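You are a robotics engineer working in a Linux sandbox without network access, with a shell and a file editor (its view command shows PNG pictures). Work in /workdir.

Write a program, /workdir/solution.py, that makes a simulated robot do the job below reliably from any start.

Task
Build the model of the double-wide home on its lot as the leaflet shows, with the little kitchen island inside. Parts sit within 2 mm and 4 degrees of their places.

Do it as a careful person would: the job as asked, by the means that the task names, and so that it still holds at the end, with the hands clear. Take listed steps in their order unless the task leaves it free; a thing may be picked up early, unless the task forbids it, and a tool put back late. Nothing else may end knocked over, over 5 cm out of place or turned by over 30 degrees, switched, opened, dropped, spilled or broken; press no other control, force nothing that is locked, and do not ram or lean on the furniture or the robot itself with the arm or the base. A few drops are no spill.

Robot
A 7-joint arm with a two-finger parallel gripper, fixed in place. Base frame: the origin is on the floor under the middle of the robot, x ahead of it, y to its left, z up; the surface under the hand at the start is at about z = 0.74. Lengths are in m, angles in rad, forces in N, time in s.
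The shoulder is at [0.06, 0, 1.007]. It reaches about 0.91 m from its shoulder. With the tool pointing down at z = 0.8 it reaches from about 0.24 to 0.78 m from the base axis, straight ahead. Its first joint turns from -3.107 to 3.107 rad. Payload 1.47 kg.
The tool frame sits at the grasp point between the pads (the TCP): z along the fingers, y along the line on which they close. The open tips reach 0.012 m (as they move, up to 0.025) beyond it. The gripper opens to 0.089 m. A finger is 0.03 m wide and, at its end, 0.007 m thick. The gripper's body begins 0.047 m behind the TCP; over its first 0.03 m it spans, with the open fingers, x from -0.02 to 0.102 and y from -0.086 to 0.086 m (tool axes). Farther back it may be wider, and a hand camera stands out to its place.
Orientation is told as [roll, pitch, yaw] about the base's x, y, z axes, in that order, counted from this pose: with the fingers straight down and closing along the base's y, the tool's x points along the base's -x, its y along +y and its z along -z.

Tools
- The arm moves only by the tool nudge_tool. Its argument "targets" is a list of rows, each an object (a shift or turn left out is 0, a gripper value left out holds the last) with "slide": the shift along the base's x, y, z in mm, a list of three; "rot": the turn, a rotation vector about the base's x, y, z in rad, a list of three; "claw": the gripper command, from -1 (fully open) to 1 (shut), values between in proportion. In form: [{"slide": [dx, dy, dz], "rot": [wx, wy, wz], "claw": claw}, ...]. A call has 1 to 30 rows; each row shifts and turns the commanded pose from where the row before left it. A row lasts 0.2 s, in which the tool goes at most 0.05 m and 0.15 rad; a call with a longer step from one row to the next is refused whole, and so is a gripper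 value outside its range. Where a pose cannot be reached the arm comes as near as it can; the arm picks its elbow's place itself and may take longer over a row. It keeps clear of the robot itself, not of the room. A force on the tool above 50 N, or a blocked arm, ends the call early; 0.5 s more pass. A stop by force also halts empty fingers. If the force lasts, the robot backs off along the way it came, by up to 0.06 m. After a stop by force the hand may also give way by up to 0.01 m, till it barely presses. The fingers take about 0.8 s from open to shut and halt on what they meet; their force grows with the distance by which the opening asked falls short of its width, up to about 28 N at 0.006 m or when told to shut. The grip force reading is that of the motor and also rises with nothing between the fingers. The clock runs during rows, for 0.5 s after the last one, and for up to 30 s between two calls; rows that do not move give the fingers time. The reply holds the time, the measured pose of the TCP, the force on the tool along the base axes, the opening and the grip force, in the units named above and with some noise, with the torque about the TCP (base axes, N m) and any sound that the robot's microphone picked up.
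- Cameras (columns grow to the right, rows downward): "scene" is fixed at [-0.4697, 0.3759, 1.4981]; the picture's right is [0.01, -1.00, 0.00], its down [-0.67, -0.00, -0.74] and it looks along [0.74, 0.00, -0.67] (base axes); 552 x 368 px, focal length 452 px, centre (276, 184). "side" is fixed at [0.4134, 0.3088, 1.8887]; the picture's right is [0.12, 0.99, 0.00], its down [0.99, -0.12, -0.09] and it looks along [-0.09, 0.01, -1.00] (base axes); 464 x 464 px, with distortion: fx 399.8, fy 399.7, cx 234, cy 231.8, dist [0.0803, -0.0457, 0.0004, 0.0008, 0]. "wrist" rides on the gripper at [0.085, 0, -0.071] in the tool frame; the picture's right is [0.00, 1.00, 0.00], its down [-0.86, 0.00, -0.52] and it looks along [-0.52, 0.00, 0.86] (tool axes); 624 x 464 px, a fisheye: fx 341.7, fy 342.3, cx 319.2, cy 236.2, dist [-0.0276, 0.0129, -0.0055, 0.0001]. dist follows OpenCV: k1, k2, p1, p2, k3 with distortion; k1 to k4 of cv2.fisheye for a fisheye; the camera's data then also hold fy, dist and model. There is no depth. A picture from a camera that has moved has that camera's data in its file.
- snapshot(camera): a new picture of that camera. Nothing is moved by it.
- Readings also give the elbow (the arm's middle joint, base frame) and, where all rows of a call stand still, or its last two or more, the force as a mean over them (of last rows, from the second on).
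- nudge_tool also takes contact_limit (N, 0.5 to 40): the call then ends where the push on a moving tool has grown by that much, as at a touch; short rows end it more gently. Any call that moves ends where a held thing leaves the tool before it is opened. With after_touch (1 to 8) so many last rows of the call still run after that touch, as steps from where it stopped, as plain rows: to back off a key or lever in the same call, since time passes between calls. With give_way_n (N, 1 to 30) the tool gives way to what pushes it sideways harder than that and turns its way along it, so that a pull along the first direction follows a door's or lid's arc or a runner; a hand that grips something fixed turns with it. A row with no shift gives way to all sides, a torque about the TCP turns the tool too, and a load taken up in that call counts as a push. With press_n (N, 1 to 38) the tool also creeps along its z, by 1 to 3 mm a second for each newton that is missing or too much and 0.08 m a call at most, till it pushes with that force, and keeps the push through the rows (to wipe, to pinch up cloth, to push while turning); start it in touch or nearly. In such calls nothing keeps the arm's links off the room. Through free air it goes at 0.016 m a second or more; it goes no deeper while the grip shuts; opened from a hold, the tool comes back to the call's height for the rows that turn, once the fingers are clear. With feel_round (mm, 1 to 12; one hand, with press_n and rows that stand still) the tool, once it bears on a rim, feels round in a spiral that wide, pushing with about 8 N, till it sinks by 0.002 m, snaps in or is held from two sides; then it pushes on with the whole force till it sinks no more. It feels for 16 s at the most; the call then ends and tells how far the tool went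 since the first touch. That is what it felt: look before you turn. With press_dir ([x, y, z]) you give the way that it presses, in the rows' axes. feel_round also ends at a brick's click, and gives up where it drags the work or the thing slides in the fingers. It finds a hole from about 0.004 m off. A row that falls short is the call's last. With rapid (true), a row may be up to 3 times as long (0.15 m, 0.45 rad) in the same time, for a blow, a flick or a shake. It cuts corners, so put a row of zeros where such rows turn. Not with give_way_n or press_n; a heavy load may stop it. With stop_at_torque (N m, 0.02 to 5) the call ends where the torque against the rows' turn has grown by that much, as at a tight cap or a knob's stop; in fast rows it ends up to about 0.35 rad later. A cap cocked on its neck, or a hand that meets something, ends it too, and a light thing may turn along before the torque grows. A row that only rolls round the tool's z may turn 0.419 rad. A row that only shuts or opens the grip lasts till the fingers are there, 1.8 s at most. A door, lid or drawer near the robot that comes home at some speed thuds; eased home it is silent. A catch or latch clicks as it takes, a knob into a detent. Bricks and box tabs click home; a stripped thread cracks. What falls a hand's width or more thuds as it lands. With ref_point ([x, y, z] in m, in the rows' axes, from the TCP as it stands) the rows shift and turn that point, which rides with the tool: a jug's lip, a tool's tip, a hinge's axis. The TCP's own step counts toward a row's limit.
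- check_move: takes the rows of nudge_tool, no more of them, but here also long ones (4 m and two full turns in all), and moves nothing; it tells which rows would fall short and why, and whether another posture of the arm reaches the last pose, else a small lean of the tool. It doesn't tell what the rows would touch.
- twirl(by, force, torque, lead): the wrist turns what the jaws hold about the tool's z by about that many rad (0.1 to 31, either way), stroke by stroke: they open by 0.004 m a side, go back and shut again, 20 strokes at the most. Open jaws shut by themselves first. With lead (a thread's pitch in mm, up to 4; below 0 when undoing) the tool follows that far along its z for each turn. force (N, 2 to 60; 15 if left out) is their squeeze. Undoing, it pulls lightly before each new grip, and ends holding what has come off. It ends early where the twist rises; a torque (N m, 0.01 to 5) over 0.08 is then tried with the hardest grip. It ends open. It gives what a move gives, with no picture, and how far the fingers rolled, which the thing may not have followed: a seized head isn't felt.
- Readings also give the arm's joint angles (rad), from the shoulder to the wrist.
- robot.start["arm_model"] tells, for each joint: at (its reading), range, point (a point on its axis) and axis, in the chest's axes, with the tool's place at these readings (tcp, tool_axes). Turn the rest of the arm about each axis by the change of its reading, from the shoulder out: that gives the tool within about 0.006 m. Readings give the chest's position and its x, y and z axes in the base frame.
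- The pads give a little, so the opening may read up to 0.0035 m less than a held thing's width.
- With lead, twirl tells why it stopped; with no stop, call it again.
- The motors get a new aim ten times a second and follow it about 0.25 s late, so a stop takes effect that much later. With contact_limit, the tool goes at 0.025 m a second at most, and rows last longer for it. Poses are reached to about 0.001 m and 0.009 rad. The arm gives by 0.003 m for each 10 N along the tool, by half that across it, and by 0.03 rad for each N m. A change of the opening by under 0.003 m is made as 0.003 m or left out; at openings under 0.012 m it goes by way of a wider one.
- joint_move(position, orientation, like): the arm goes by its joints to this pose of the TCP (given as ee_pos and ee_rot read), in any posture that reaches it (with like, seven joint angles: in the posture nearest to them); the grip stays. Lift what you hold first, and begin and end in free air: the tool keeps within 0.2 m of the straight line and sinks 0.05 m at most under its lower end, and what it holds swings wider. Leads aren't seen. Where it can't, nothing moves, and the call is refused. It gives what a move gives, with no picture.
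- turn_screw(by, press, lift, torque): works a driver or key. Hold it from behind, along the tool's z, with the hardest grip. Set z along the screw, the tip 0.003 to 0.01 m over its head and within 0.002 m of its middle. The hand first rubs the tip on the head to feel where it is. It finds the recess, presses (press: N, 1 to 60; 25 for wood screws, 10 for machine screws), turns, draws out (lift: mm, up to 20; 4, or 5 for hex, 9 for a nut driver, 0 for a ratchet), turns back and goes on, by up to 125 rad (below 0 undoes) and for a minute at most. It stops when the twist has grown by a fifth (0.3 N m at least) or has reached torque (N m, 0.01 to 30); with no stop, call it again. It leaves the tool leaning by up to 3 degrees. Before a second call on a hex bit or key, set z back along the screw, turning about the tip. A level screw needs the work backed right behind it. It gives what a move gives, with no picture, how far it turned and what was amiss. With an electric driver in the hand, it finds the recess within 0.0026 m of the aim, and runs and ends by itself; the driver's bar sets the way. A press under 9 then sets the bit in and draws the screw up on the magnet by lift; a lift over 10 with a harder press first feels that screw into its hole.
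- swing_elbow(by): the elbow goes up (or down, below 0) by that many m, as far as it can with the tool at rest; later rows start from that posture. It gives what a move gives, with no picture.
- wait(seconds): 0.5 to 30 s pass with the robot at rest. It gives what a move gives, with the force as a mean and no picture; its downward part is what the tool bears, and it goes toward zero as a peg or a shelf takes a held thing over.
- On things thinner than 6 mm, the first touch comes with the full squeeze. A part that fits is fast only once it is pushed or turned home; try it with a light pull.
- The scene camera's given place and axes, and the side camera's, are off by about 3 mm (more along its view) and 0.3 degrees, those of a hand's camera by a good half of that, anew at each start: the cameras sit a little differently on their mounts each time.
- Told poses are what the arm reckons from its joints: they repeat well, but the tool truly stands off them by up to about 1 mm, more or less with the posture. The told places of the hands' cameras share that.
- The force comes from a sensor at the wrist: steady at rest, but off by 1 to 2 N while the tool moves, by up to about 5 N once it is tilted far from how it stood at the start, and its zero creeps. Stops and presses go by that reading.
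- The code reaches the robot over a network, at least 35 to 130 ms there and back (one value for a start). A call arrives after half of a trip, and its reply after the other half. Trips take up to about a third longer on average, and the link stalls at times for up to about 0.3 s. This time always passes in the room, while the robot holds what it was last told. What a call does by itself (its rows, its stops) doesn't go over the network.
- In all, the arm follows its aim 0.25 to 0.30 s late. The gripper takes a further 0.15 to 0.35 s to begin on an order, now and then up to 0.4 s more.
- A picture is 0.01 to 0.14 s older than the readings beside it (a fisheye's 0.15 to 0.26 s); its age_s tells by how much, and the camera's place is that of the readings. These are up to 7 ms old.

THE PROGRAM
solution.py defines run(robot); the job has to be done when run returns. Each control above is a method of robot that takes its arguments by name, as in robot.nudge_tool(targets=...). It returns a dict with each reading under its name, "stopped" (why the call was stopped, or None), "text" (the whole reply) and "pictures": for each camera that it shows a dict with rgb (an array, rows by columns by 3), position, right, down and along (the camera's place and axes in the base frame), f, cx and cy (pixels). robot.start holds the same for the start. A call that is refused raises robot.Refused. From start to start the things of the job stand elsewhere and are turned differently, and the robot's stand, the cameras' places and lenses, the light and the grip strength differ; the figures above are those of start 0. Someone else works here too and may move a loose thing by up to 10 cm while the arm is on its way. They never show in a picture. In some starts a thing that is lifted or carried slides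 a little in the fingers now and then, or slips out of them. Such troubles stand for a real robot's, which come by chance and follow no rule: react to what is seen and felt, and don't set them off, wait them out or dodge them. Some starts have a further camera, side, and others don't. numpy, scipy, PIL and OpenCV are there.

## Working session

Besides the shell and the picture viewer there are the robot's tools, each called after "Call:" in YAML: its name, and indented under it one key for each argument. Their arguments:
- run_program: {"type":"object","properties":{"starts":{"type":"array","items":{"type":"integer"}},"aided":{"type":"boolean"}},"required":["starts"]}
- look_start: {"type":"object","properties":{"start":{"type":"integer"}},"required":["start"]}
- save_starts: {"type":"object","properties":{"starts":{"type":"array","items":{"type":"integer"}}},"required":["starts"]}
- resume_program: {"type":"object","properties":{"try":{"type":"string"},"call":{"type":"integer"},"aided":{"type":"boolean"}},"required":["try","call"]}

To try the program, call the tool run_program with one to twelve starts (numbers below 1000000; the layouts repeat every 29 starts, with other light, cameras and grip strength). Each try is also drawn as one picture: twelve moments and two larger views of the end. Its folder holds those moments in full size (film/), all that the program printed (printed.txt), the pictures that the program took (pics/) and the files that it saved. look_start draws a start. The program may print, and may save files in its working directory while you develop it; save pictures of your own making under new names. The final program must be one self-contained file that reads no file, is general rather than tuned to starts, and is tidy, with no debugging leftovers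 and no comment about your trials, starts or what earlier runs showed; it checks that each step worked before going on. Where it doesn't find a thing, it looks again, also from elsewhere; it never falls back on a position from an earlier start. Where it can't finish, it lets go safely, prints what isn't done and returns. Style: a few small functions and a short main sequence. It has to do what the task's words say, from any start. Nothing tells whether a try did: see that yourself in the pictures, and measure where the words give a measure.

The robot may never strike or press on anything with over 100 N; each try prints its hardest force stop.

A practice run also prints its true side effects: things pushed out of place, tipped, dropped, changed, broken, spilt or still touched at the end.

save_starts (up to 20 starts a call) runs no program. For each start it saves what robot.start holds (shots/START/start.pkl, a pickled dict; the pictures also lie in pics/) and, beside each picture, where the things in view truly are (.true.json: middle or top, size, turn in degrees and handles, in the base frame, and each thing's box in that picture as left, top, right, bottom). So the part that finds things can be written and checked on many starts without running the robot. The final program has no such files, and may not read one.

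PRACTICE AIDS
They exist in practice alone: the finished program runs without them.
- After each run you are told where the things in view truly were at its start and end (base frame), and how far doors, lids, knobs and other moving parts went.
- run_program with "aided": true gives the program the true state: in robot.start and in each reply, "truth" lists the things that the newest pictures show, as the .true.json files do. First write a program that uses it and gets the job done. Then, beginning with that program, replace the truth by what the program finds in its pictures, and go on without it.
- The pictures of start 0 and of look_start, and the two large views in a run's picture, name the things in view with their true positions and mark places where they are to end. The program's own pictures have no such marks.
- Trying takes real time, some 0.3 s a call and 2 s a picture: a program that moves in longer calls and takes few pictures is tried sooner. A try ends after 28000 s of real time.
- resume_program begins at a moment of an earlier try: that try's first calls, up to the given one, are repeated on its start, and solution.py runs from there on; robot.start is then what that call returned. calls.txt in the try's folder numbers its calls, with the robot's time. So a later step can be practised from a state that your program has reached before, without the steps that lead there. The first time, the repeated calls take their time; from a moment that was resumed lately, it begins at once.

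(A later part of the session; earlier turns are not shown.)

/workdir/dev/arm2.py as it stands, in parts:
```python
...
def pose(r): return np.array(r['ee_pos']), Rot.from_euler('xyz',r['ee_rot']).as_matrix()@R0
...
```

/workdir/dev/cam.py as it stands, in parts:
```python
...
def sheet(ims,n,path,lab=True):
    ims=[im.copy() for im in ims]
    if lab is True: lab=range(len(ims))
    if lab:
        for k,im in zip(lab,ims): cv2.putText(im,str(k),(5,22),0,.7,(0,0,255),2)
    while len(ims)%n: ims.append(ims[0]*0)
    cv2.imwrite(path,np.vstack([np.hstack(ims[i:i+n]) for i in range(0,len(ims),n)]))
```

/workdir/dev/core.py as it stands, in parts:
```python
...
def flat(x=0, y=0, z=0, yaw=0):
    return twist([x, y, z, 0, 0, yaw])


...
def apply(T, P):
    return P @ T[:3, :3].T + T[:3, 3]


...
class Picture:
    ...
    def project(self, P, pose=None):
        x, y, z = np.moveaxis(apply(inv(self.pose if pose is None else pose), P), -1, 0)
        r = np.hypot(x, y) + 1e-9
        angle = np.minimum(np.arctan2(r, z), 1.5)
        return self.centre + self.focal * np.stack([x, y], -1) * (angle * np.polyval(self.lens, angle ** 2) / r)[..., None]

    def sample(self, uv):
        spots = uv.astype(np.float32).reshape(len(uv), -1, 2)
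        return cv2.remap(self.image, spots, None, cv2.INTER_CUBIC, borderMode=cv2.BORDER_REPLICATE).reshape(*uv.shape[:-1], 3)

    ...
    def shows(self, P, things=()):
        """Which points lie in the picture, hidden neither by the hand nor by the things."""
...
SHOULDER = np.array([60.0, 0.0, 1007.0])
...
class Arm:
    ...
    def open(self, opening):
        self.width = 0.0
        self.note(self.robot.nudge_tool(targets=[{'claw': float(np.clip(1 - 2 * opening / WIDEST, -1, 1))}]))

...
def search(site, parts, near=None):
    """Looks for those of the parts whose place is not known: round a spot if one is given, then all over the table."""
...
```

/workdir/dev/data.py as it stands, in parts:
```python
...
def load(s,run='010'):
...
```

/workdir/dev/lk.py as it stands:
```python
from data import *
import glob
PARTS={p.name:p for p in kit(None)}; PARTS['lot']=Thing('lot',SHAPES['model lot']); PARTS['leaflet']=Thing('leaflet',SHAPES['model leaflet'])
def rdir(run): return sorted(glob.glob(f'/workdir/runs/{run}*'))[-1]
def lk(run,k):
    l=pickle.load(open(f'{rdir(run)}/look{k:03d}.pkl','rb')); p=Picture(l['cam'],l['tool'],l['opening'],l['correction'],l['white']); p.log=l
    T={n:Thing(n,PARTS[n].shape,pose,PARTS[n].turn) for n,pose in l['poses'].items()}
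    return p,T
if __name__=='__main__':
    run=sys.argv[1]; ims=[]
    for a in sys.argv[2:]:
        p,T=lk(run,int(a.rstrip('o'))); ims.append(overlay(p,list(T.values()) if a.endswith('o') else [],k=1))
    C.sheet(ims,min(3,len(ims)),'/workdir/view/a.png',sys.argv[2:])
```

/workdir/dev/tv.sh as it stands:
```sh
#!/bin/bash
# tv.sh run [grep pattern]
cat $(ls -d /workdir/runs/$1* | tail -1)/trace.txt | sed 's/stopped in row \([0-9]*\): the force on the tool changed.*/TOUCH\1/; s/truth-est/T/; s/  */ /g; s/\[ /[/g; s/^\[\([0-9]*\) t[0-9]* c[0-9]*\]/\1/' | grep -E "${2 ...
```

```bash
cd /workdir; for s in 1 2 3 4; do echo == $s; dev/tv.sh 016_start$s "PLAN|INHAND|FAILED|REFUSED|left the tool|thud" | cut -c1-120 | python3 -c "
import sys,re
last=None
for l in sys.stdin:
    m=re.search(r'INHAND \[(.*)\] tilt (\d+)',l)
    if m:
        v=[float(x) for x in m[1].split()]
        if last is None or max(abs(a-b) for a,b in zip(v,last))>0.7: print('     ',l.split()[0],'look',l.split()[2],v,m[2])
        last=v
    else:
        print(l.rstrip()); last=None
"; done
```

```text
== 1
49 PLAN back chassis 1.7 w12 at [0. 0. 29.02] pitch 0 head 90
      69 look 15 [1.18, -0.11, 0.28] 0
      75 look 17 [1.03, 0.28, 0.58] 0
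83 PLAN front chassis 1.7 w12 at [0. 0. 31.02] pitch 0 head -90
      101 look 22 [0.64, 0.13, -0.11] 0
      104 look 23 [0.63, -0.67, 0.59] 0
115 PLAN grey section 1.3 w4 at [0. 4. 37.65] pitch 0 head 90
      137 look 29 [-0.79, -0.34, -0.57] 0
      141 look 30 [-0.36, 0.54, -0.03] 0
      144 look 31 [-1.06, 0.28, 0.13] 0
152 PLAN cream section 0.8 w4 at [0. 0. 37.65] pitch 0 head 90
      170 look 36 [0.5, 0.29, 0.12] 0
184 PLAN island 2.2 w35.9 at [0. 0. 30.37] pitch 0 head -90
      203 look 43 [-0.23, 0.19, -1.65] 0
      219 look 47 [0.51, -0.48, -1.06] 0
256 PLAN chimney roof 1.2 w14 at [0. -6. 48.06] pitch 0 head 90
      278 look 57 [-1.59, -0.15, -0.13] 0
290 PLAN cooler roof 1.8 w18 at [0. -6. 48.1] pitch 0 head -90
      309 look 64 [0.42, 0.18, 0.48] 0
322 PLAN ridge cap 1.9 w18 at [-22. 0. 41.1] pitch 0 head -0
      342 look 71 [-2.27, -0.48, 4.48] 4
354 PLAN porch 2.3 w57.8 at [-0. -9. 26.37] pitch 0 head -90
      375 look 78 [-1.12, 0.32, 2.5] 4
387 PLAN stairway 3.6 w30.0 at [-0. -7. 29.77] pitch 0 head -90
406 joint_move the held thing left the tool; the commanded pose is now the measured one
406 heard: thud
406 FAILED it slipped out of the fingers
411 PLAN stairway 3.6 w30.0 at [-0. -7. 27.77] pitch 0 head -90
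      428 look 89 [-0.37, -0.44, -0.62] 0
      431 look 90 [-0.4, 0.53, -0.77] 0
442 PLAN canopy 1.1 w55.4 at [0. 0. 57.82] pitch 0 head -90
      462 look 96 [-0.71, -0.22, -0.17] 0
475 PLAN sign 2.1 w42.0 at [0. 2.04 35.6 ] pitch 10 head -90
      496 look 103 [-0.06, 0.22, -0.64] 1
      503 look 105 [-0.98, -0.12, -1.32] 0
      517 look 107 [-0.42, -0.46, -0.7] 0
542 FAILED it does not sit in its place
545 FAILED there is no free way
548 FAILED there is no free way
== 2
27 PLAN back chassis 2.1 w12 at [0. 0. 29.02] pitch 0 head -90
43 nudge [0. 0. 102.12] -> [179.3 454.3 879.3] F [0.1 0.2 0.2] op 0.0 stopped in row 5: the held thing left the tool; th
43 FAILED it slipped out of the fingers
48 PLAN back chassis 2.1 w12 at [0. 0. 29.02] pitch 0 head 90
      66 look 14 [1.29, -0.01, -0.22] 0
80 PLAN front chassis 1.7 w12 at [0. 0. 29.02] pitch 0 head -90
      101 look 21 [-1.04, -0.21, 0.12] 0
115 PLAN grey section 1.5 w4 at [0. 4. 37.65] pitch 0 head -90
130 nudge [0. 0. 101.45] -> [-10.6 699.1 894.3] F [0.2 0.2 0.3] op 0.0 stopped in row 5: the held thing left the tool; t
130 FAILED it slipped out of the fingers
136 PLAN grey section 1.5 w4 at [0. 4. 37.65] pitch 0 head -90
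      155 look 32 [0.35, 0.46, -0.85] 1
169 PLAN cream section 0.9 w4 at [0. 0. 37.65] pitch 0 head 90
      187 look 39 [-0.16, 0.13, 6.9] 0
201 PLAN island 2.3 w35.9 at [0. 0. 30.37] pitch 0 head -90
      220 look 46 [-0.91, 0.54, 0.64] 1
234 PLAN chimney roof 1.6 w14 at [0. -2. 48.06] pitch 0 head -90
      251 look 53 [-0.75, 0.28, 2.9] 4
      258 look 55 [-1.73, 0.62, 2.9] 4
264 PLAN cooler roof 1.6 w18 at [0. -6. 48.1] pitch 0 head 90
      283 look 60 [-0.43, 0.05, 0.77] 0
295 PLAN ridge cap 1.9 w18 at [22. 0. 41.1] pitch 0 head 180
      316 look 67 [3.62, 0.99, 4.21] 4
      328 look 70 [5.08, 0.12, 0.18] 3
      333 look 71 [5.54, 0.87, -2.86] 3
339 PLAN porch 4.6 w57.8 at [0. 19.82 29.24] pitch 10 head -90
      360 look 76 [-1.64, 0.66, 1.57] 4
378 PLAN stairway 3.1 w30.0 at [-0. -7. 29.77] pitch 0 head 90
      398 look 84 [0.14, -0.16, -0.03] 1
      401 look 85 [0.5, 0.54, 0.3] 0
      432 look 90 [-0.65, 0.26, -0.09] 0
      437 look 91 [0.08, 0.5, 0.01] 0
458 PLAN canopy 1.0 w55.4 at [-0. -4. 57.82] pitch 0 head 90
      481 look 98 [0.12, 0.32, -0.14] 1
      488 look 100 [0.41, 0.77, -0.28] 0
494 PLAN sign 0.8 w5.6 at [0. 0. 40.75] pitch 0 head -0
      515 look 105 [0.27, -0.73, -0.96] 0
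529 PLAN tree 0.2 w35.6 at [0. 0. 54.39] pitch 0 head -90
      552 look 112 [-2.91, 0.57, 3.78] 0
      591 look 120 [-3.45, -0.13, 3.22] 1
601 FAILED it does not go home
      605 look 122 [-3.4, -0.16, 3.88] 4
627 FAILED there is no free way
== 3
27 PLAN back chassis 2.8 w12 at [0. 0. 29.02] pitch 0 head -90
43 nudge [0. 0. 102.48] -> [199.5 420.5 886.3] F [0.2 -0.4 -0.5] op 0.0 stopped in row 5: the held thing left the tool;
43 FAILED it slipped out of the fingers
48 PLAN back chassis 2.9 w12 at [0. 0. 29.02] pitch 0 head 90
58 FAILED the hand met something on its way
65 PLAN back chassis 2.8 w12 at [0. 0. 29.02] pitch 0 head -90
79 joint_move the held thing left the tool; the commanded pose is now the measured one
79 heard: thud
79 FAILED it slipped out of the fingers
97 FAILED there is no free way
97 FAILED there is no free way
97 FAILED there is no free way
== 4
62 PLAN back chassis 3.1 w12 at [0. 0. 29.02] pitch 0 head 90
      81 look 17 [0.24, 0.14, -0.04] 0
95 PLAN front chassis 1.7 w12 at [0. 0. 31.02] pitch 0 head -90
      113 look 24 [-1.13, -0.47, -0.17] 0
      119 look 26 [-0.79, 0.17, 0.23] 0
126 PLAN grey section 2.0 w4 at [0. 2.89 43.4 ] pitch 10 head -90
      145 look 31 [-0.45, -0.92, -0.91] 0
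      162 look 35 [-1.4, -0.0, -1.37] 1
      181 look 38 [-1.35, -0.01, -0.25] 0
187 PLAN cream section 0.8 w4 at [0. 0. 37.65] pitch 0 head 90
      205 look 43 [-1.35, -0.31, 0.51] 0
219 PLAN island inf
219 PLAN island 5.3 w35.9 at [0. 3.39 31.87] pitch -30 head 90
230 FAILED the hand met something on its way
237 PLAN island inf
237 PLAN island 5.3 w35.9 at [0. 3.39 31.87] pitch -30 head 90
      257 look 53 [0.63, -1.0, -0.14] 0
261 PLAN island 2.3 w35.9 at [0. 0. 30.37] pitch 0 head 90
      279 look 57 [-1.5, -0.64, -0.17] 0
      282 look 58 [-0.57, -0.85, -0.17] 0
      285 look 59 [-0.67, 0.14, -0.16] 0
      290 look 60 [-0.95, -0.74, -0.96] 0
      297 look 61 [-0.74, 0.23, -0.76] 0
310 PLAN chimney roof 2.2 w14 at [0. -2.34 49.74] pitch 10 head -90
      327 look 67 [-0.01, 0.18, 0.3] 0
      330 look 68 [-0.89, -0.63, 0.36] 0
339 PLAN cooler roof 1.4 w18 at [0. -6. 48.1] pitch 0 head 90
      358 look 74 [-1.05, -0.41, 0.46] 0
371 PLAN ridge cap 2.0 w18 at [22. 0. 41.1] pitch 0 head 180
      392 look 81 [0.43, -0.05, 0.85] 1
404 PLAN porch 2.2 w57.8 at [0. 3.02 26.11] pitch 10 head -90
      426 look 88 [-1.7, -0.44, 1.11] 1
438 PLAN stairway 3.2 w30.0 at [-0. -7. 29.77] pitch 0 head 90
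      458 look 95 [-0.15, -0.29, -0.03] 0
      461 look 96 [-0.26, -0.83, -0.86] 0
      464 look 97 [-0.08, -0.61, 0.24] 0
478 PLAN canopy inf
478 PLAN canopy 1.3 w30.6 at [-1.86 0. 62.57] pitch -10 head 180
      499 look 103 [0.13, -0.27, 0.57] 0
503 PLAN canopy 1.0 w55.4 at [0. 4. 57.82] pitch 0 head -90
      522 look 107 [0.19, -0.57, 0.14] 0
      528 look 109 [-0.18, 0.1, -0.06] 0
535 PLAN sign 0.8 w42.0 at [0. 0. 35.77] pitch 0 head 90
      554 look 114 [0.03, 0.32, 0.03] 0
582 PLAN tree 0.2 w35.6 at [0. 0. 54.39] pitch 0 head -0
      601 look 124 [-2.62, -0.2, 3.45] 0
655 FAILED it does not go home
      659 look 134 [-2.83, 0.07, 3.14] 1
```

```bash
cd /workdir; dev/tv.sh 016_start2 | cut -c1-150 | awk '$1>=245 && $1<=264'; dev/tv.sh 016_start2 | cut -c1-150 | awk '$1>=314 && $1<=339' | grep -v "slide"; echo; dev/tv.sh 016_start1 | cut -c1-150 | awk '$1>=200 && $1<=256' | grep -E "nudge|island"|awk 'NR%3!=2' | head -40
```

```text
245 look 52 pick 
245 fit chimney roof+0 0.85/401 [-0.12 -0.01 0.24] [-0.11 0.25 1.5 ] T [-0.56 0.09 -0.51] yaw 0.2 tilt 0
246 nudge [0 0 0] 1.0 -> [523.9 85.3 788.3] F [0.2 0.3 0.4] op 14.0 
251 look 53 sight INHAND [-0.75 0.28 2.9 ] tilt 4
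251 fit lot+5 0.74/837 [0.06 -0.02 0.01] [-4.48 -3.55 -0.84] T [-1.66 -0.56 0.29] yaw 0.4 tilt 0
251 fit grey section+0 0.77/487 [-0.01 -0.01 0.04] [-0.4 0.02 1.03] T [-1.09 -0.24 -0.05] yaw 0.3 tilt 0
251 fit chimney roof+0 0.48/361 [1.02 0.51 0.03] [-2.63 0.28 -0.37] T [-1.52 -0.93 -2.88] yaw 0.3 tilt 4
251 fit chimney roof+0 0.63/367 [-1.8 0.26 5.98] [-0.75 -1.46 0.34] T [0.83 0.73 3.07] yaw 0.4 tilt 4
253 nudge [0. 0. -42.29] -> [364.6 354.3 862.8] F [0.2 -0.3 -0.5] op 14.0 
255 look 54 sight INHAND [-0.45 0.33 3.4 ] tilt 4
255 fit lot+5 0.73/806 [-0.57 0.44 0.07] [-1.34 -1.96 0.13] T [-1.73 -0.02 0.03] yaw 0.3 tilt 0
255 fit grey section+0 0.83/242 [-0.04 0.08 0.03] [1.71 0.26 -0.71] T [-1.17 0.26 -0.12] yaw 0.3 tilt 0
255 fit chimney roof+0 0.58/367 [-0.01 0.06 0. ] [-0.29 0.13 -0.09] T [1.03 0.94 2.59] yaw 0.3 tilt 4
255 fit chimney roof+0 0.63/369 [0.39 -0.34 -1.15] [2.62 64.45 1.1 ] T [-0.66 -1.24 1.51] yaw 0.4 tilt 4
256 slide insert [0.7 -0.11 -0.3 ] left [0.5 -0.41 -0. ] [-1.91 -2.78 1.9 ]
258 look 55 sight INHAND [-1.73 0.62 2.9 ] tilt 4
258 fit lot+5 0.76/808 [0.15 0.15 0.29] [-4.04 -1.75 0.12] T [-1.6 -0.23 -0.02] yaw 0.3 tilt 0
258 fit grey section+0 0.87/242 [0.06 -0.06 0.03] [-1.35 -0.31 0.56] T [-0.96 0.02 -0.38] yaw 0.3 tilt 0
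258 fit chimney roof+0 0.58/367 [-0.31 -0.11 -0.04] [0.29 -0.14 1. ] T [0.6 0. 3.04] yaw 0.4 tilt 4
258 fit chimney roof+0 0.64/369 [0.28 -0.44 -1.36] [2.75 62.96 1.88] T [-1.24 -2.2 1.8 ] yaw 0.4 tilt 4
259 slide settle [0.58 -0.04 -1.56] left [0.38 0.06 0.34] [-0.95 1.83 3.58]
260 nudge [0.02 0.04 -10.5 ] -> [366. 355.5 853.2] F [-0.4 -0.4 5.2] op 14.0 
260 slide insert [0.4 0.1 -10.16] left [-0.9 -0.6 -2.56] [-5.61 7.06 2.58]
261 nudge [0 0 0] 0.45945945945945943 -> [365.8 355.3 853.3] F [0.2 0.1 0.5] op 24.4 
264 look 56 check_seat 
264 fit lot+5 0.68/778 [-0.42 0.16 -0.15] [-2.05 -2.55 -0.64] T [-1.75 -0.04 0.29] yaw 0.4 tilt 0
264 fit chimney roof+0 0.54/420 [-0.62 -1.26 0.15] [-26.53 3.74 -2.85] T [0.53 1.06 3.87] yaw 0.5 tilt 7
264 PLAN cooler roof 1.6 w18 at [0. -6. 48.1] pitch 0 head 90
316 look 67 sight INHAND [3.62 0.99 4.21] tilt 4
316 fit lot+7 0.60/545 [-0.8 -0.63 0.03] [13.31 -1.12 -1.1 ] T [-2.63 -0.92 -0.57] yaw 0.5 tilt 0
316 fit ridge cap+0 0.56/106 [-0.14 0.66 -0.02] [-0.81 -0.31 3.75] T [2.34 -2.99 -4.21] yaw 0.6 tilt 4
316 fit ridge cap+0 0.77/105 [0.12 0.41 3.12] [-0.47 -45.1 1.01] T [2.83 -4. 0.07] yaw 0.5 tilt 4
318 nudge [0. 0. -26.7] -> [326.9 354.8 871.7] F [0.3 -0.1 0.1] op 17.9 
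320 look 68 sight INHAND [3.69 0.33 3.76] tilt 2
320 fit lot+7 0.54/521 [-0.37 1.43 -0.35] [0.58 -4.26 -2.55] T [-1.4 0.21 0.3 ] yaw 0.6 tilt 0
320 fit ridge cap+0 0.90/104 [0.09 -0.26 0.02] [0.48 0.03 -2.2 ] T [3.04 -3.74 0.74] yaw -0.5 tilt 2
320 fit ridge cap+0 0.89/104 [0.15 -0.24 0.34] [0.33 -2.64 -2.37] T [3.07 -3.75 1.14] yaw -0.5 tilt 2
323 look 69 sight INHAND [3.63 0.77 3.24] tilt 2
323 fit lot+7 0.54/523 [-0.18 0.27 0. ] [-2.26 -4.93 0.25] T [-1.2 0.22 0.08] yaw 0.6 tilt 0
323 fit ridge cap+0 0.90/104 [-0. 0.2 -0. ] [-0.32 -0.09 0.59] T [2.82 -3.83 1.26] yaw -0.5 tilt 2
323 fit ridge cap+0 0.90/104 [0.17 0.19 -0.08] [-0.28 -1.53 0.71] T [2.73 -3.74 1.23] yaw -0.5 tilt 2
325 nudge [-0.03 0.11 -20.5 ] -> [323.8 352.8 855.2] F [1.1 0.3 1.5] op 17.9 TOUCH18
328 look 70 sight INHAND [5.08 0.12 0.18] tilt 3
328 fit lot+7 0.71/520 [0.17 -1.34 -0.96] [10.64 -1.92 1.69] T [-1.64 -0.53 0.53] yaw 0.5 tilt 0
328 fit ridge cap+0 0.47/104 [0.01 -0.39 0. ] [0.61 0.06 -1.86] T [3.85 -4.69 4.32] yaw -0.6 tilt 3
328 fit ridge cap+0 0.91/103 [0.15 -0.06 -1.24] [0.08 78.65 0.32] T [2.4 -2.45 0.95] yaw -0.5 tilt 3
330 nudge [-0.19 -0.11 -20.5 ] -> [325.1 354.6 854.4] F [0.2 -0.2 1.7] op 17.9 TOUCH16
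333 look 71 sight INHAND [5.54 0.87 -2.86] tilt 3
333 fit lot+7 0.69/514 [-0.01 -0.58 -0.85] [10.16 2.62 2.01] T [-1.7 -0.32 0.45] yaw 0.4 tilt 0
333 fit ridge cap+0 0.45/103 [0.01 -0.04 0. ] [0.02 0.03 -1.17] T [2.23 -3.45 3.71] yaw -0.4 tilt 3
333 fit ridge cap+0 0.90/102 [0.09 0.3 -1.45] [-0.39 75. 1.56] T [0.94 -1.41 0.21] yaw -0.3 tilt 3
335 nudge [-0.12 -0.18 -20.5 ] -> [324.6 354.9 848.8] F [-0.4 1.3 1.3] op 17.9 TOUCH18
336 nudge [0 0 0] 0.3716216216216216 -> [325.3 354.2 848.6] F [0.1 0. 0. ] op 27.9 
339 look 72 check_seat 
339 fit lot+7 0.68/510 [-0.14 -0.8 -0.65] [9.84 0.31 -2.29] T [-1.88 -0.34 0.25] yaw 0.5 tilt 0
339 fit ridge cap+0 0.92/180 [-0.35 0.41 1.04] [-2.67 1.8 6.42] T [0.89 0.33 0.1 ] yaw 0.1 tilt 2
339 PLAN porch 4.6 w57.8 at [0. 19.82 29.24] pitch 10 head -90

203 fit island+0 0.81/128 [-0.26 0. -0. ] [0.1 -0.02 -0.1 ] T [0.06 -0.18 1.65] yaw 0.3 tilt 0
204 nudge [0.42 0.35 -48.98] -> [361.6 -20.7 837.5] F [-0.5 0.4 0.1] op 36.0 
206 fit island+0 0.81/128 [-0. 0. 0.01] [0.06 0.13 -0.05] T [-0.14 0.02 1.56] yaw 0.3 tilt 0
209 fit island+0 0.82/128 [-0.02 0. 0.01] [0.18 0.1 -0.21] T [-0.12 0.02 1.57] yaw 0.3 tilt 0
209 fit island+0 0.81/128 [-0.26 0. 0.03] [0.09 13.79 -0.09] T [-0.2 0.01 1.63] yaw -179.7 tilt 0
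214 fit island+0 0.82/128 [-0.01 -0. 0.01] [-0.07 0.11 0.07] T [0.05 -0.31 1.1 ] yaw -0.5 tilt 0
214 fit island+0 0.82/128 [-0.56 0. 0.46] [-0.18 9.14 0.18] T [0.39 -0.26 1.57] yaw 179.5 tilt 0
219 fit island+0 0.82/128 [0.18 -0. 0.02] [0.31 0.15 -0.34] T [0.55 0.54 1.13] yaw 0.1 tilt 0
219 fit island+0 0.83/128 [-0.32 0. 0.42] [0.23 8.78 -0.24] T [0.85 0.57 1.54] yaw -179.9 tilt 0
224 fit island+0 0.78/128 [0.06 -0. 0.02] [0.07 0.12 -0.08] T [0.19 0.03 0.74] yaw 0.0 tilt 0
224 fit island+0 0.77/128 [-0.45 0. 0.38] [0.06 11.67 -0.07] T [0.43 0.06 1.13] yaw -180.0 tilt 0
230 fit island+0 0.71/128 [-0.13 0. -0.01] [0.02 0.01 -0.01] T [0.35 0.54 1.33] yaw -0.0 tilt 0
230 fit island+0 0.74/128 [0.26 -0. -0.27] [0.61 -12.14 -0.55] T [0.25 0.52 1.03] yaw 180.0 tilt 0
235 fit island+0 0.73/122 [-0.3 0. -0.01] [-0.2 0.03 0.18] T [0.38 -0.14 1.43] yaw -0.5 tilt 0
235 fit island+0 0.73/122 [-0.28 0. -0.26] [-0.33 12.58 0.33] T [0.06 -0.17 1.21] yaw 179.5 tilt 0
242 fit island+0 0.82/122 [-0.04 -0. 0.01] [0.25 0.08 -0.28] T [0.41 0.38 0.94] yaw -0.0 tilt 0
242 fit island+0 0.82/122 [-0.34 0. 0.25] [0.23 4.9 -0.25] T [0.6 0.4 1.19] yaw 180.0 tilt 0
248 fit island+0 0.79/122 [0.48 -0. 0.04] [0.07 0.2 -0.09] T [-0.22 0.5 1.26] yaw -0.1 tilt 0
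248 fit island+0 0.78/122 [0.28 -0. -0.07] [-0.2 19.73 0.23] T [-0.48 0.48 1.19] yaw 179.9 tilt 0
253 nudge [0 0 0] -0.027027027027027195 -> [359.4 -21.5 797.6] F [-0.1 0.4 0.2] op 45.5 
256 fit island+0 0.64/194 [0.33 -0.09 0.04] [-14.31 0.64 -0.67] T [-1.68 -0.94 -0.77] yaw 0.1 tilt 0
```

View /workdir/runs/016_start2/film.png

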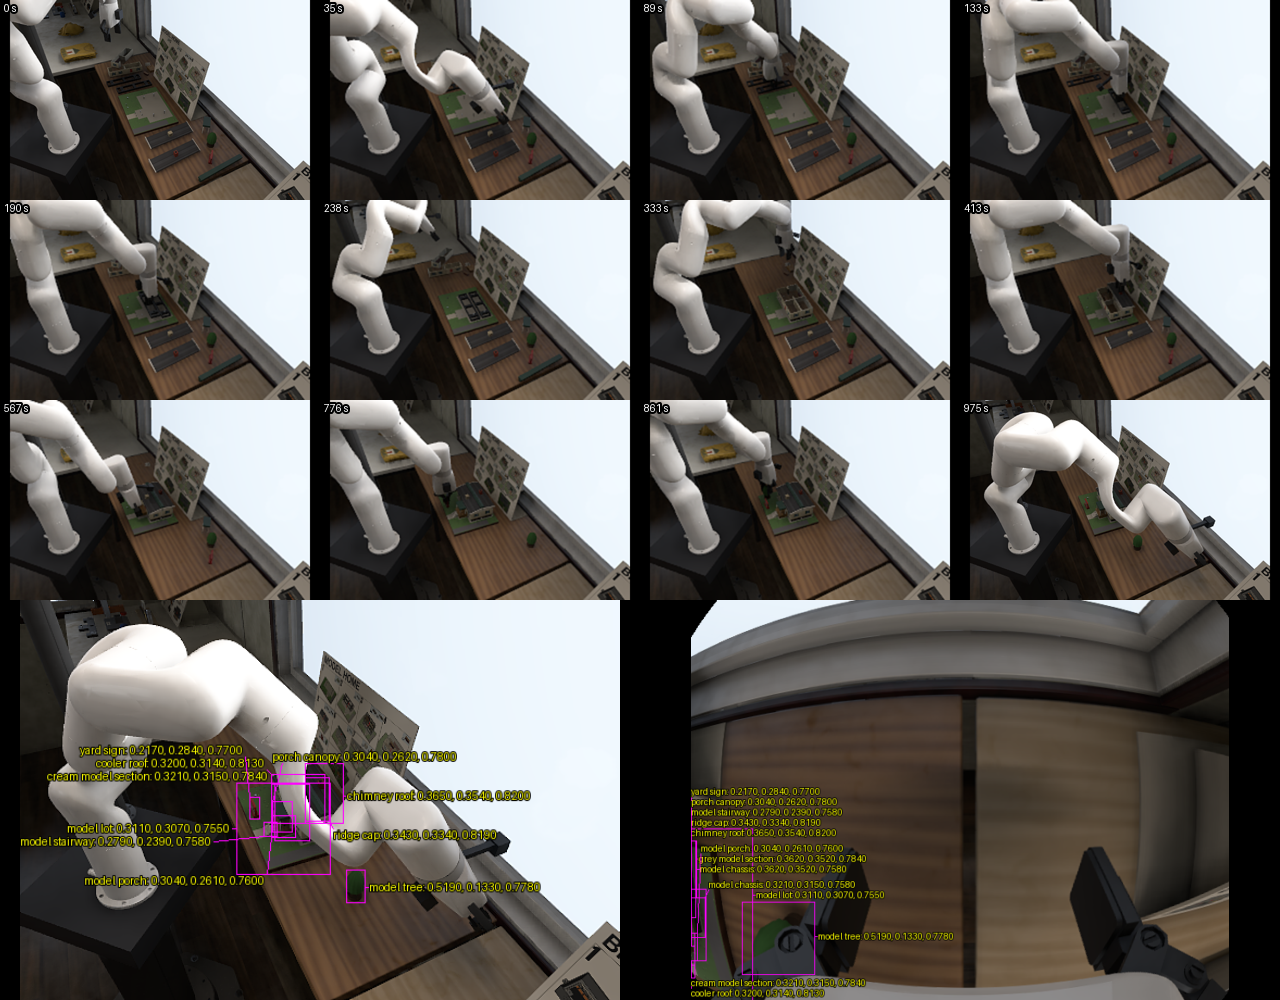

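```bash
cd /workdir; for s in 1 2 4; do echo == $s; dev/tv.sh 016_start$s "PLAN|nudge \[[-0-9. ]* -(1[0-9]|2[0-9]|38)\.5 \]" | cut -c1-100 | awk '/PLAN/{printf "\n%s %s:",$3,$4} /nudge/{gsub(/.*-> /,"",$0); split($0,a," "); gsub(/\]/,"",a[3]); printf " %s",a[3]}'; echo; done; dev/tv.sh 016_start2 "nudge \[[-0-9. ]* -(1[0-9]|2[0-9]|38)\.5 \]" | cut -c1-60 | awk '{printf "%s ",$1}'; echo; head -c 600 runs/016_start2/calls.txt
cat > dev/x_feel.py <<'E'
import numpy as np
np.set_printoptions(precision=1,suppress=True,linewidth=170)
OFFS=[(0,0),(1.5,0),(0,-2),(-2.5,1),(2,2.5)]; DOWNBY=14; PRESS=5; W=4
def run(robot):
    r=robot.start; p0=1000*np.array(r['ee_pos'])
    def go(p,n=4,**k):
        nonlocal r
        d=(p-1000*np.array(r['ee_pos']))/n; r=robot.nudge_tool(targets=[{'slide':d.tolist()}]*n,**k)
    def truth():
        t=robot.snapshot(camera='wrist')['truth']; return {x['name'][-8:]:(1000*np.array(x['centre']),x['yaw'],x['tilt']) for x in t}
    t0=truth()
    for o in OFFS:
        go(p0+[*o,0]); go(p0+[*o,0]); go(p0+[*o,-DOWNBY],12,contact_limit=3); a=1000*np.array(r['ee_pos']); t=r['time']
        r=robot.nudge_tool(targets=[{}]*3,press_n=PRESS,feel_round=W,press_dir=[0,0,-1]); b=1000*np.array(r['ee_pos'])
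        print(o,'touch',a-p0,'felt',b-p0,np.array(r['wrist_force']),round(r['time']-t,1),r['stopped'],[l for l in r['text'].split('\n') if 'fel' in l or 'sank' in l or 'touch' in l])
        go(np.r_[b[:2],p0[2]]); t1=truth(); e=1000*np.array(r['ee_pos'])-p0
        print('    moved:',[(k,t1[k][0]-t0[k][0]-(e if np.linalg.norm(t0[k][0][:2]-p0[:2])<25 and k not in('odel lot',) else 0),t1[k][2]) for k in t0 if k in t1 and (k=='odel lot' or np.linalg.norm(t0[k][0][:2]-p0[:2])<25)])
E
cp dev/x_feel.py solution.py
```

```text
== 1

back chassis: 781.1
front chassis: 783.2
grey section: 801.2
cream section: 801.9
island 2.2: 802.1 802.1 802.7 802.8 802.8 802.7 802.6 797.6
chimney roof: 845.9
cooler roof: 845.6
ridge cap: 851.2
porch 2.3: 778.9
stairway 3.6:
stairway 3.6: 781.5
canopy 1.1: 809.9
sign 2.1: 794.5 794.7 794.5 794.9 794.6 786.8
== 2

back chassis:
back chassis: 780.8
front chassis: 780.7
grey section:
grey section: 801.
cream section: 808.1
island 2.3: 800.2
chimney roof: 853.2
cooler roof: 846.
ridge cap: 855.2 854.4 848.8
porch 4.6: 787.8 780.9
stairway 3.1: 789.2 789.6 789.7 789.5 789.6 789.7 789.6 782.3
canopy 1.0: 810.1
sign 0.8: 791.8
tree 0.2: 809.8 809.7 815.5 809.8 816.3 810. 815.7 810.1
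== 4

back chassis: 781.2
front chassis: 782.7
grey section: 812.1 812.4 813.4 811.6 813.4
cream section: 801.8
island inf:
island 5.3:
island inf:
island 5.3:
island 2.3: 803.2 804.2 804.3 799.2
chimney roof: 848.2
cooler roof: 846.3
ridge cap: 848.8
porch 2.2: 778.7
stairway 3.2: 789.2 781.9
canopy inf:
canopy 1.3:
canopy 1.0: 810.8
sign 0.8: 795.5 795.7 795.5 787.9
tree 0.2: 809.8 809.8 810. 809.7 816.3 809.9 815.5 809.8
76 111 165 197 230 260 291 325 330 335 369 374 408 415 422 429 434 440 447 454 490 525 561 566 571 576 581 588 595 601 
1 1.4 s nudge_tool
2 3.3 s joint_move
3 5.1 s joint_move
4 6.2 s wait
5 6.4 s snapshot
6 12.8 s joint_move
7 14.7 s joint_move
8 15.8 s wait
9 16.0 s snapshot
10 18.3 s joint_move
11 20.5 s joint_move
12 22.8 s joint_move
13 23.9 s wait
14 24.1 s snapshot
15 25.9 s joint_move
16 27.1 s wait
17 27.2 s snapshot
18 29.0 s joint_move
19 30.2 s wait
20 30.3 s snapshot
21 32.6 s joint_move
22 34.8 s joint_move
23 35.9 s wait
24 36.0 s snapshot
25 37.5 s joint_move
26 38.6 s wait
27 38.8 s snapshot
28 69.1 s nudge_tool
29 70.4 s joint_move
30 72.6 s joint_move
31 74.8 s joint_move
32 77.0 s joint_mov
```

Call:
resume_program:
  try: "016_start2"
  call: 407
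  aided: true

```text
start 2: the program ran to its end; ended at 670 s after 31 calls; force stops 0; side effects: model steps is still touched; picture: runs/017_start2/film.png
truly, at the start (base frame, m): model lot middle [0.31, 0.307, 0.755], turned -48.0 degrees; model chassis middle [0.179, 0.454, 0.746], turned 44.0 degrees; model chassis middle [0.098, 0.49, 0.746], turned 44.0 degrees; cream model section middle [0.065, 0.576, 0.76], turned 40.0 degrees; grey model section middle [-0.015, 0.699, 0.76], turned -92.0 degrees; model island middle [0.193, 0.596, 0.746], turned 154.0 degrees; cooler roof middle [0.47, 0.18, 0.755], turned 47.0 degrees; chimney roof middle [0.523, 0.086, 0.758], turned 49.0 degrees; ridge cap middle [0.702, 0.087, 0.752], turned 49.0 degrees; model porch middle [0.204, 0.656, 0.748], turned -45.0 degrees; model stairway middle [0.162, 0.699, 0.746], turned 27.0 degrees; porch canopy middle [0.611, 0.271, 0.768], turned 97.0 degrees; model tree middle [0.646, 0.193, 0.778], turned -160.0 degrees; yard sign middle [0.659, 0.12, 0.758], turned -87.0 degrees; model leaflet middle [0.422, 0.481, 0.89], turned -45.0 degrees; wide window middle [0.499, 0.57, 1.085], slid to -0.0 (shut 0.0, open 0.3)
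truly, at the end (base frame, m): model lot middle [0.311, 0.307, 0.755], turned -48.0 degrees; model chassis middle [0.362, 0.352, 0.758], turned 132.0 degrees; model chassis middle [0.32, 0.315, 0.758], turned 131.0 degrees; cream model section middle [0.321, 0.315, 0.784], turned -49.0 degrees; grey model section middle [0.362, 0.352, 0.784], turned 132.0 degrees; model island middle [0.294, 0.345, 0.775], turned 132.0 degrees; cooler roof middle [0.319, 0.314, 0.813], turned -49.0 degrees; chimney roof middle [0.365, 0.354, 0.82], turned 132.0 degrees; ridge cap middle [0.343, 0.334, 0.819], turned 132.0 degrees; model porch middle [0.304, 0.261, 0.76], turned -49.0 degrees; model stairway middle [0.279, 0.24, 0.769], turned -49.0 degrees; porch canopy middle [0.611, 0.271, 0.768], turned 97.0 degrees; model tree middle [0.646, 0.193, 0.778], turned -160.0 degrees; yard sign middle [0.659, 0.12, 0.758], turned -87.0 degrees; model leaflet middle [0.422, 0.481, 0.89], turned -45.0 degrees
truly, parts that move: wide window slides from 0 (shut) to 300 (open) mm: -0 at the start, -0 to -0 on the way, -0 at the end
(0, 0) touch [-0.3  0.6 -3.8] felt [ -1.1  -0.3 -11.2] [0.7 0.3 0.8] 3.1 stopped in row 3: it sank and bears again, or is held from two sides; the commanded pose is now the measured one ['the tool went since the first touch: [-0.0007, -0.0011, -0.0073]', 'stopped in row 3: it sank and bears again, or is held from two sides; the commanded pose is now the measured one']
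    moved: [('odel lot', array([0., 0., 0.]), 0), ('stairway', array([-0.2,  0.3,  0.6]), 0)]
(1.5, 0) touch [ 1.9 -0.6 -1. ] felt [ -0.4  -0.8 -11.3] [0.8 0.5 1.1] 6.1 stopped in row 3: it sank and bears again, or is held from two sides; the commanded pose is now the measured one ['the tool went since the first touch: [-0.0025, 0.0002, -0.0081]', 'stopped in row 3: it sank and bears again, or is held from two sides; the commanded pose is now the measured one']
    moved: [('odel lot', array([1., 0., 0.]), 0), ('stairway', array([0.6, 0.7, 0.1]), 0)]
(0, -2) touch [ 0.4 -2.  -3.3] felt [ -0.6  -1.  -11.3] [0.2 0.4 1.1] 3.9 stopped in row 3: it sank and bears again, or is held from two sides; the commanded pose is now the measured one ['the tool went since the first touch: [-0.0015, 0.0008, -0.0079]', 'stopped in row 3: it sank and bears again, or is held from two sides; the commanded pose is now the measured one']
    moved: [('odel lot', array([1., 0., 0.]), 0), ('stairway', array([ 1. , -0.1,  0. ]), 0)]
(-2.5, 1) touch [-2.1  1.3 -3.3] felt [ -0.7  -0.4 -11.4] [ 0.2 -0.2  1. ] 5.0 stopped in row 3: it sank and bears again, or is held from two sides; the commanded pose is now the measured one ['the tool went since the first touch: [0.0007, -0.0025, -0.0079]', 'stopped in row 3: it sank and bears again, or is held from two sides; the commanded pose is now the measured one']
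    moved: [('odel lot', array([1., 0., 0.]), 0), ('stairway', array([0.3, 0.2, 0.6]), 0)]
(2, 2.5) touch [ 0.6  1.3 -1.7] felt [ -0.2   0.5 -11.3] [0.2 0.2 0.4] 3.5 stopped in row 3: it sank and bears again, or is held from two sides; the commanded pose is now the measured one ['the tool went since the first touch: [-0.0005, -0.0007, -0.0075]', 'stopped in row 3: it sank and bears again, or is held from two sides; the commanded pose is now the measured one']
    moved: [('odel lot', array([1., 0., 0.]), 0), ('stairway', array([0.2, 0.6, 0.2]), 0)]
```

```bash
cd /workdir/dev; export OMP_NUM_THREADS=1 OPENBLAS_NUM_THREADS=1; cat > moved.py <<'E'
import pickle,glob,sys,numpy as np
for d in sorted(sum([glob.glob(f'/workdir/runs/{a}*') for a in sys.argv[1:]],[])):
    last={}; touched=set(); out=[]
    for f in sorted(glob.glob(d+'/look*.pkl')):
        l=pickle.load(open(f,'rb')); tr=l['truth'] or []
        names=[t['name'] for t in tr]
        for t in tr:
            n=t['name']; c=1000*np.array(t['centre'])
            if n=='model chassis' or names.count(n)>1: continue
            if np.linalg.norm(c[:2]-l['tool'][:2,3])<45 and l['held']: touched.add(n)
            if n in last and n not in touched and np.linalg.norm(c-last[n][0])>4: out.append(f"look {last[n][1]}->{f[-7:-4]} {l['by']} {n} {(c-last[n][0]).round()}")
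            last[n]=c,f[-7:-4]
    print(d[-12:],out)
E
python3 moved.py 015 016; cat data.py | head -40; python3 - <<'E'
from lk import *
ims=[]
for run in ('016_start1','016_start2','016_start3','016_start4'):
    ls=[lk(run,k) for k in range(2,8)]
    p,T=lk(run,12); F=T['leaflet'].pose; F=F@flat(x=(inv(F)@T['lot'].pose)[0,3]); print(run,apply(inv(F),T['lot'].pose[:3,3]).round(),apply(inv(F),SHOULDER).round())
    xs,ys=np.meshgrid(np.arange(-700,700,2.),np.arange(150,-450,-2.)); P=apply(F,np.dstack([xs,ys,0*xs])); P[...,2]=740
    acc=[]
    for q,_ in ls:
        im=q.sample(q.project(P)); ok=q.shows(P.reshape(-1,3)).reshape(xs.shape); acc.append(np.where(ok[...,None],im,np.nan))
    im=np.nan_to_num(np.nanmedian(acc,0)); im=(im*110/im[im>0].mean()).clip(0,255).astype(np.uint8)[...,::-1].copy()
    for y in range(100,-450,-100): cv2.putText(im,str(y),(0,(150-y)//2),0,0.4,(0,0,255)); im[(150-y)//2,::4]=(0,0,255)
    for x in range(-600,700,200): im[::4,(x+700)//2]=(0,0,255)
    ims.append(im)
cv2.imwrite('/workdir/view/a.png',np.vstack([np.hstack(ims[:2]),np.hstack(ims[2:])]))
E
```

```text
s/015_start1 ['look 023->024 pick grey model section [-61. -25.   0.]']
s/015_start9 []
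s/016_start1 ['look 084->085 look_at model stairway [-111. -120.    0.]']
s/016_start2 []
s/016_start3 []
s/016_start4 []
import sys,pickle,time; sys.path.insert(0,'/workdir/dev')
from core import *
import cam as C
np.set_printoptions(precision=2,suppress=True,linewidth=170)
NAME={'back chassis':'model chassis','front chassis':'model chassis','grey section':'grey model section','cream section':'cream model section','island':'model island','porch':'model porch','stairway':'model stairway','canopy':'porch canopy','sign':'yard sign','tree':'model tree','lot':'model lot','leaflet':'model leaflet'}
SHAPES={'model lot':lot_shape(),'model leaflet':leaflet_shape(),**{NAME.get(p.name,p.name):p.shape for p in kit(None)}}
def tp(t):
    T=flat(t['centre'][0]*1000,t['centre'][1]*1000,t['foot_top_z'][0]*1000,np.radians(t['yaw']))
    return T@flat(y=2) if 'roof' in t['name'] else T
def load(s,run='010'):
    L=pickle.load(open(f'/workdir/runs/{run}_start{s}/log.pkl','rb'))
    pics=[Picture(l['cam'],l['tool'],l['opening'],np.eye(4),np.ones(3)) for l in L]
    T={}
    for l in L:
        for t in l['truth']:
            if t['name'] in SHAPES: T[(t['name'],tuple(t['centre']) if t['name']=='model chassis' else 0)]=Thing(t['name'],SHAPES[t['name']],tp(t))
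    p=pics[1]; lot=T['model lot',0]; white=np.median(p.sample(p.project(apply(lot.pose,stripe(-90,90,40,12)))),0)
    for p in pics: p.white=white
    return pics,list(T.values())
def overlay(pic,things,others=(),k=2,col=(0,0,255)):
    im=cv2.resize(C.bright(pic.image[...,::-1],.7),None,fx=k,fy=k,interpolation=cv2.INTER_CUBIC)
    if things:
      P,D=pic.edges(things,others)
      for u in (pic.project(P)+.5)*k-.5: cv2.circle(im,tuple(u.round().astype(int)),0 if k<2 else 1,col,-1)
    return im
def err(a,b,sym=1):
    v=untwist(inv(a)@b); per=2*np.pi/sym if sym else 1e-9
    return np.r_[v[:3],np.degrees((heading(inv(a)@b)+per/2)%per-per/2)]
SYM={'model chassis':2,'model island':2,'ridge cap':2,'model porch':2,'porch canopy':2,'yard sign':2,'model tree':0}

def truths(s,k,run='010'):
    L=pickle.load(open(f'/workdir/runs/{run}_start{s}/log.pkl','rb'))
    return [Thing(t['name'],SHAPES[t['name']],tp(t)) for t in L[k]['truth'] if t['name'] in SHAPES]
def close(run,name,X=np.zeros(6)):
    out=[]
    for l in pickle.load(open(f'/workdir/runs/{run}/log.pkl','rb')):
        if not l['tag'].startswith(name) or 'under' in l['tag']: continue
        if 'read' in l:
            r=l['read']; tool=frame(1000*np.array(r['ee_pos']),Rotation.from_euler('xyz',r['ee_rot']).as_matrix())@DOWN; op=r['opening']*1000
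        else: tool,op=l['tool'],l['opening']
016_start1 [  -0. -190.    0.] [ -64. -481.  267.]
016_start2 [  -0. -203.    0.] [  38. -597.  268.]
016_start3 [  -0. -178.    0.] [  -1. -588.  268.]
016_start4 [  -0. -192.    0.] [  49. -582.  267.]<stdin>:10: RuntimeWarning: All-NaN slice encountered
```

View /workdir/view/a.png

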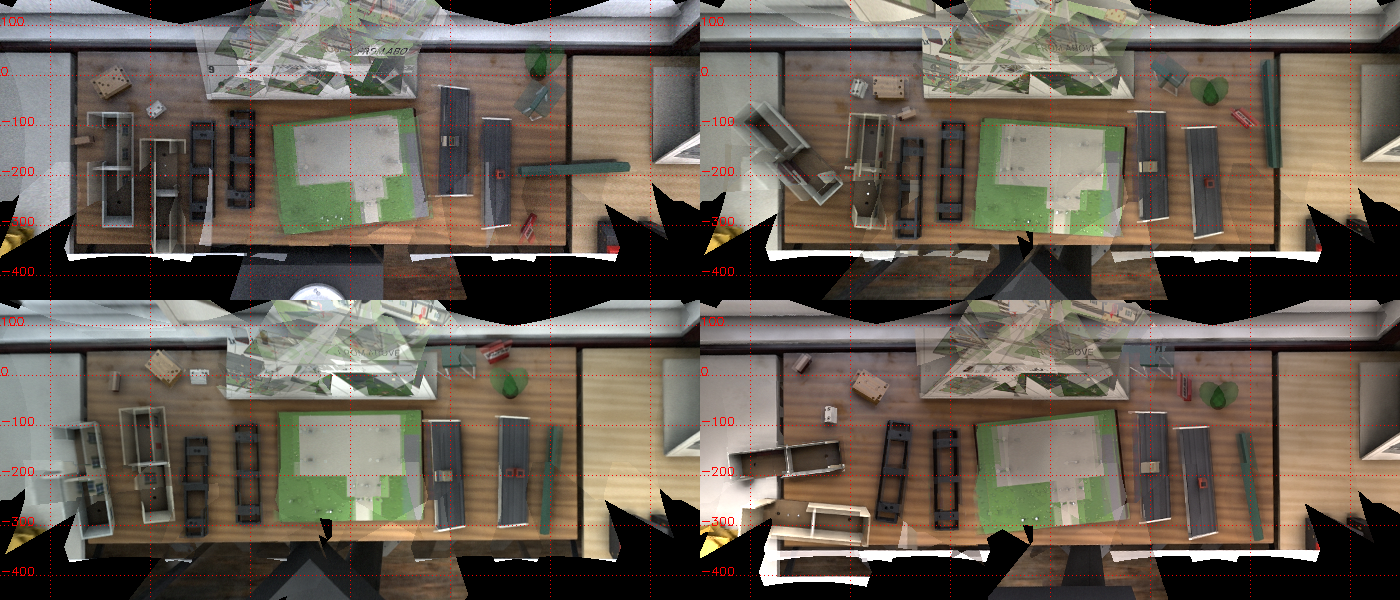

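```bash
cd /workdir/dev; export OMP_NUM_THREADS=1 OPENBLAS_NUM_THREADS=1; python3 - <<'E'
from lk import *
ims=[];labs=[]
for run,k,name in (('016_start2',44,'island'),('016_start2',46,'island'),('016_start4',53,'island'),('016_start2',104,'sign'),('016_start4',113,'sign'),('016_start1',102,'sign'),('016_start2',97,'canopy'),('016_start2',111,'tree'),('016_start2',110,'tree'),('016_start2',83,'stairway'),('016_start2',75,'porch'),('016_start2',65,'ridge cap')):
    p,T=lk(run,k); t=T[name]; c=p.project(apply(t.pose,(t.shape.low+t.shape.high)/2))
    im=cv2.getRectSubPix(p.image,(220,200),tuple(map(float,c)))/p.white*170
    ims.append(cv2.resize((255*(im/255).clip(0,1)**.8).astype(np.uint8)[...,::-1],None,fx=1.5,fy=1.5,interpolation=cv2.INTER_CUBIC)); labs.append(name)
C.sheet(ims,4,'/workdir/view/a.png',labs)
E
```

```text
(no output)
```

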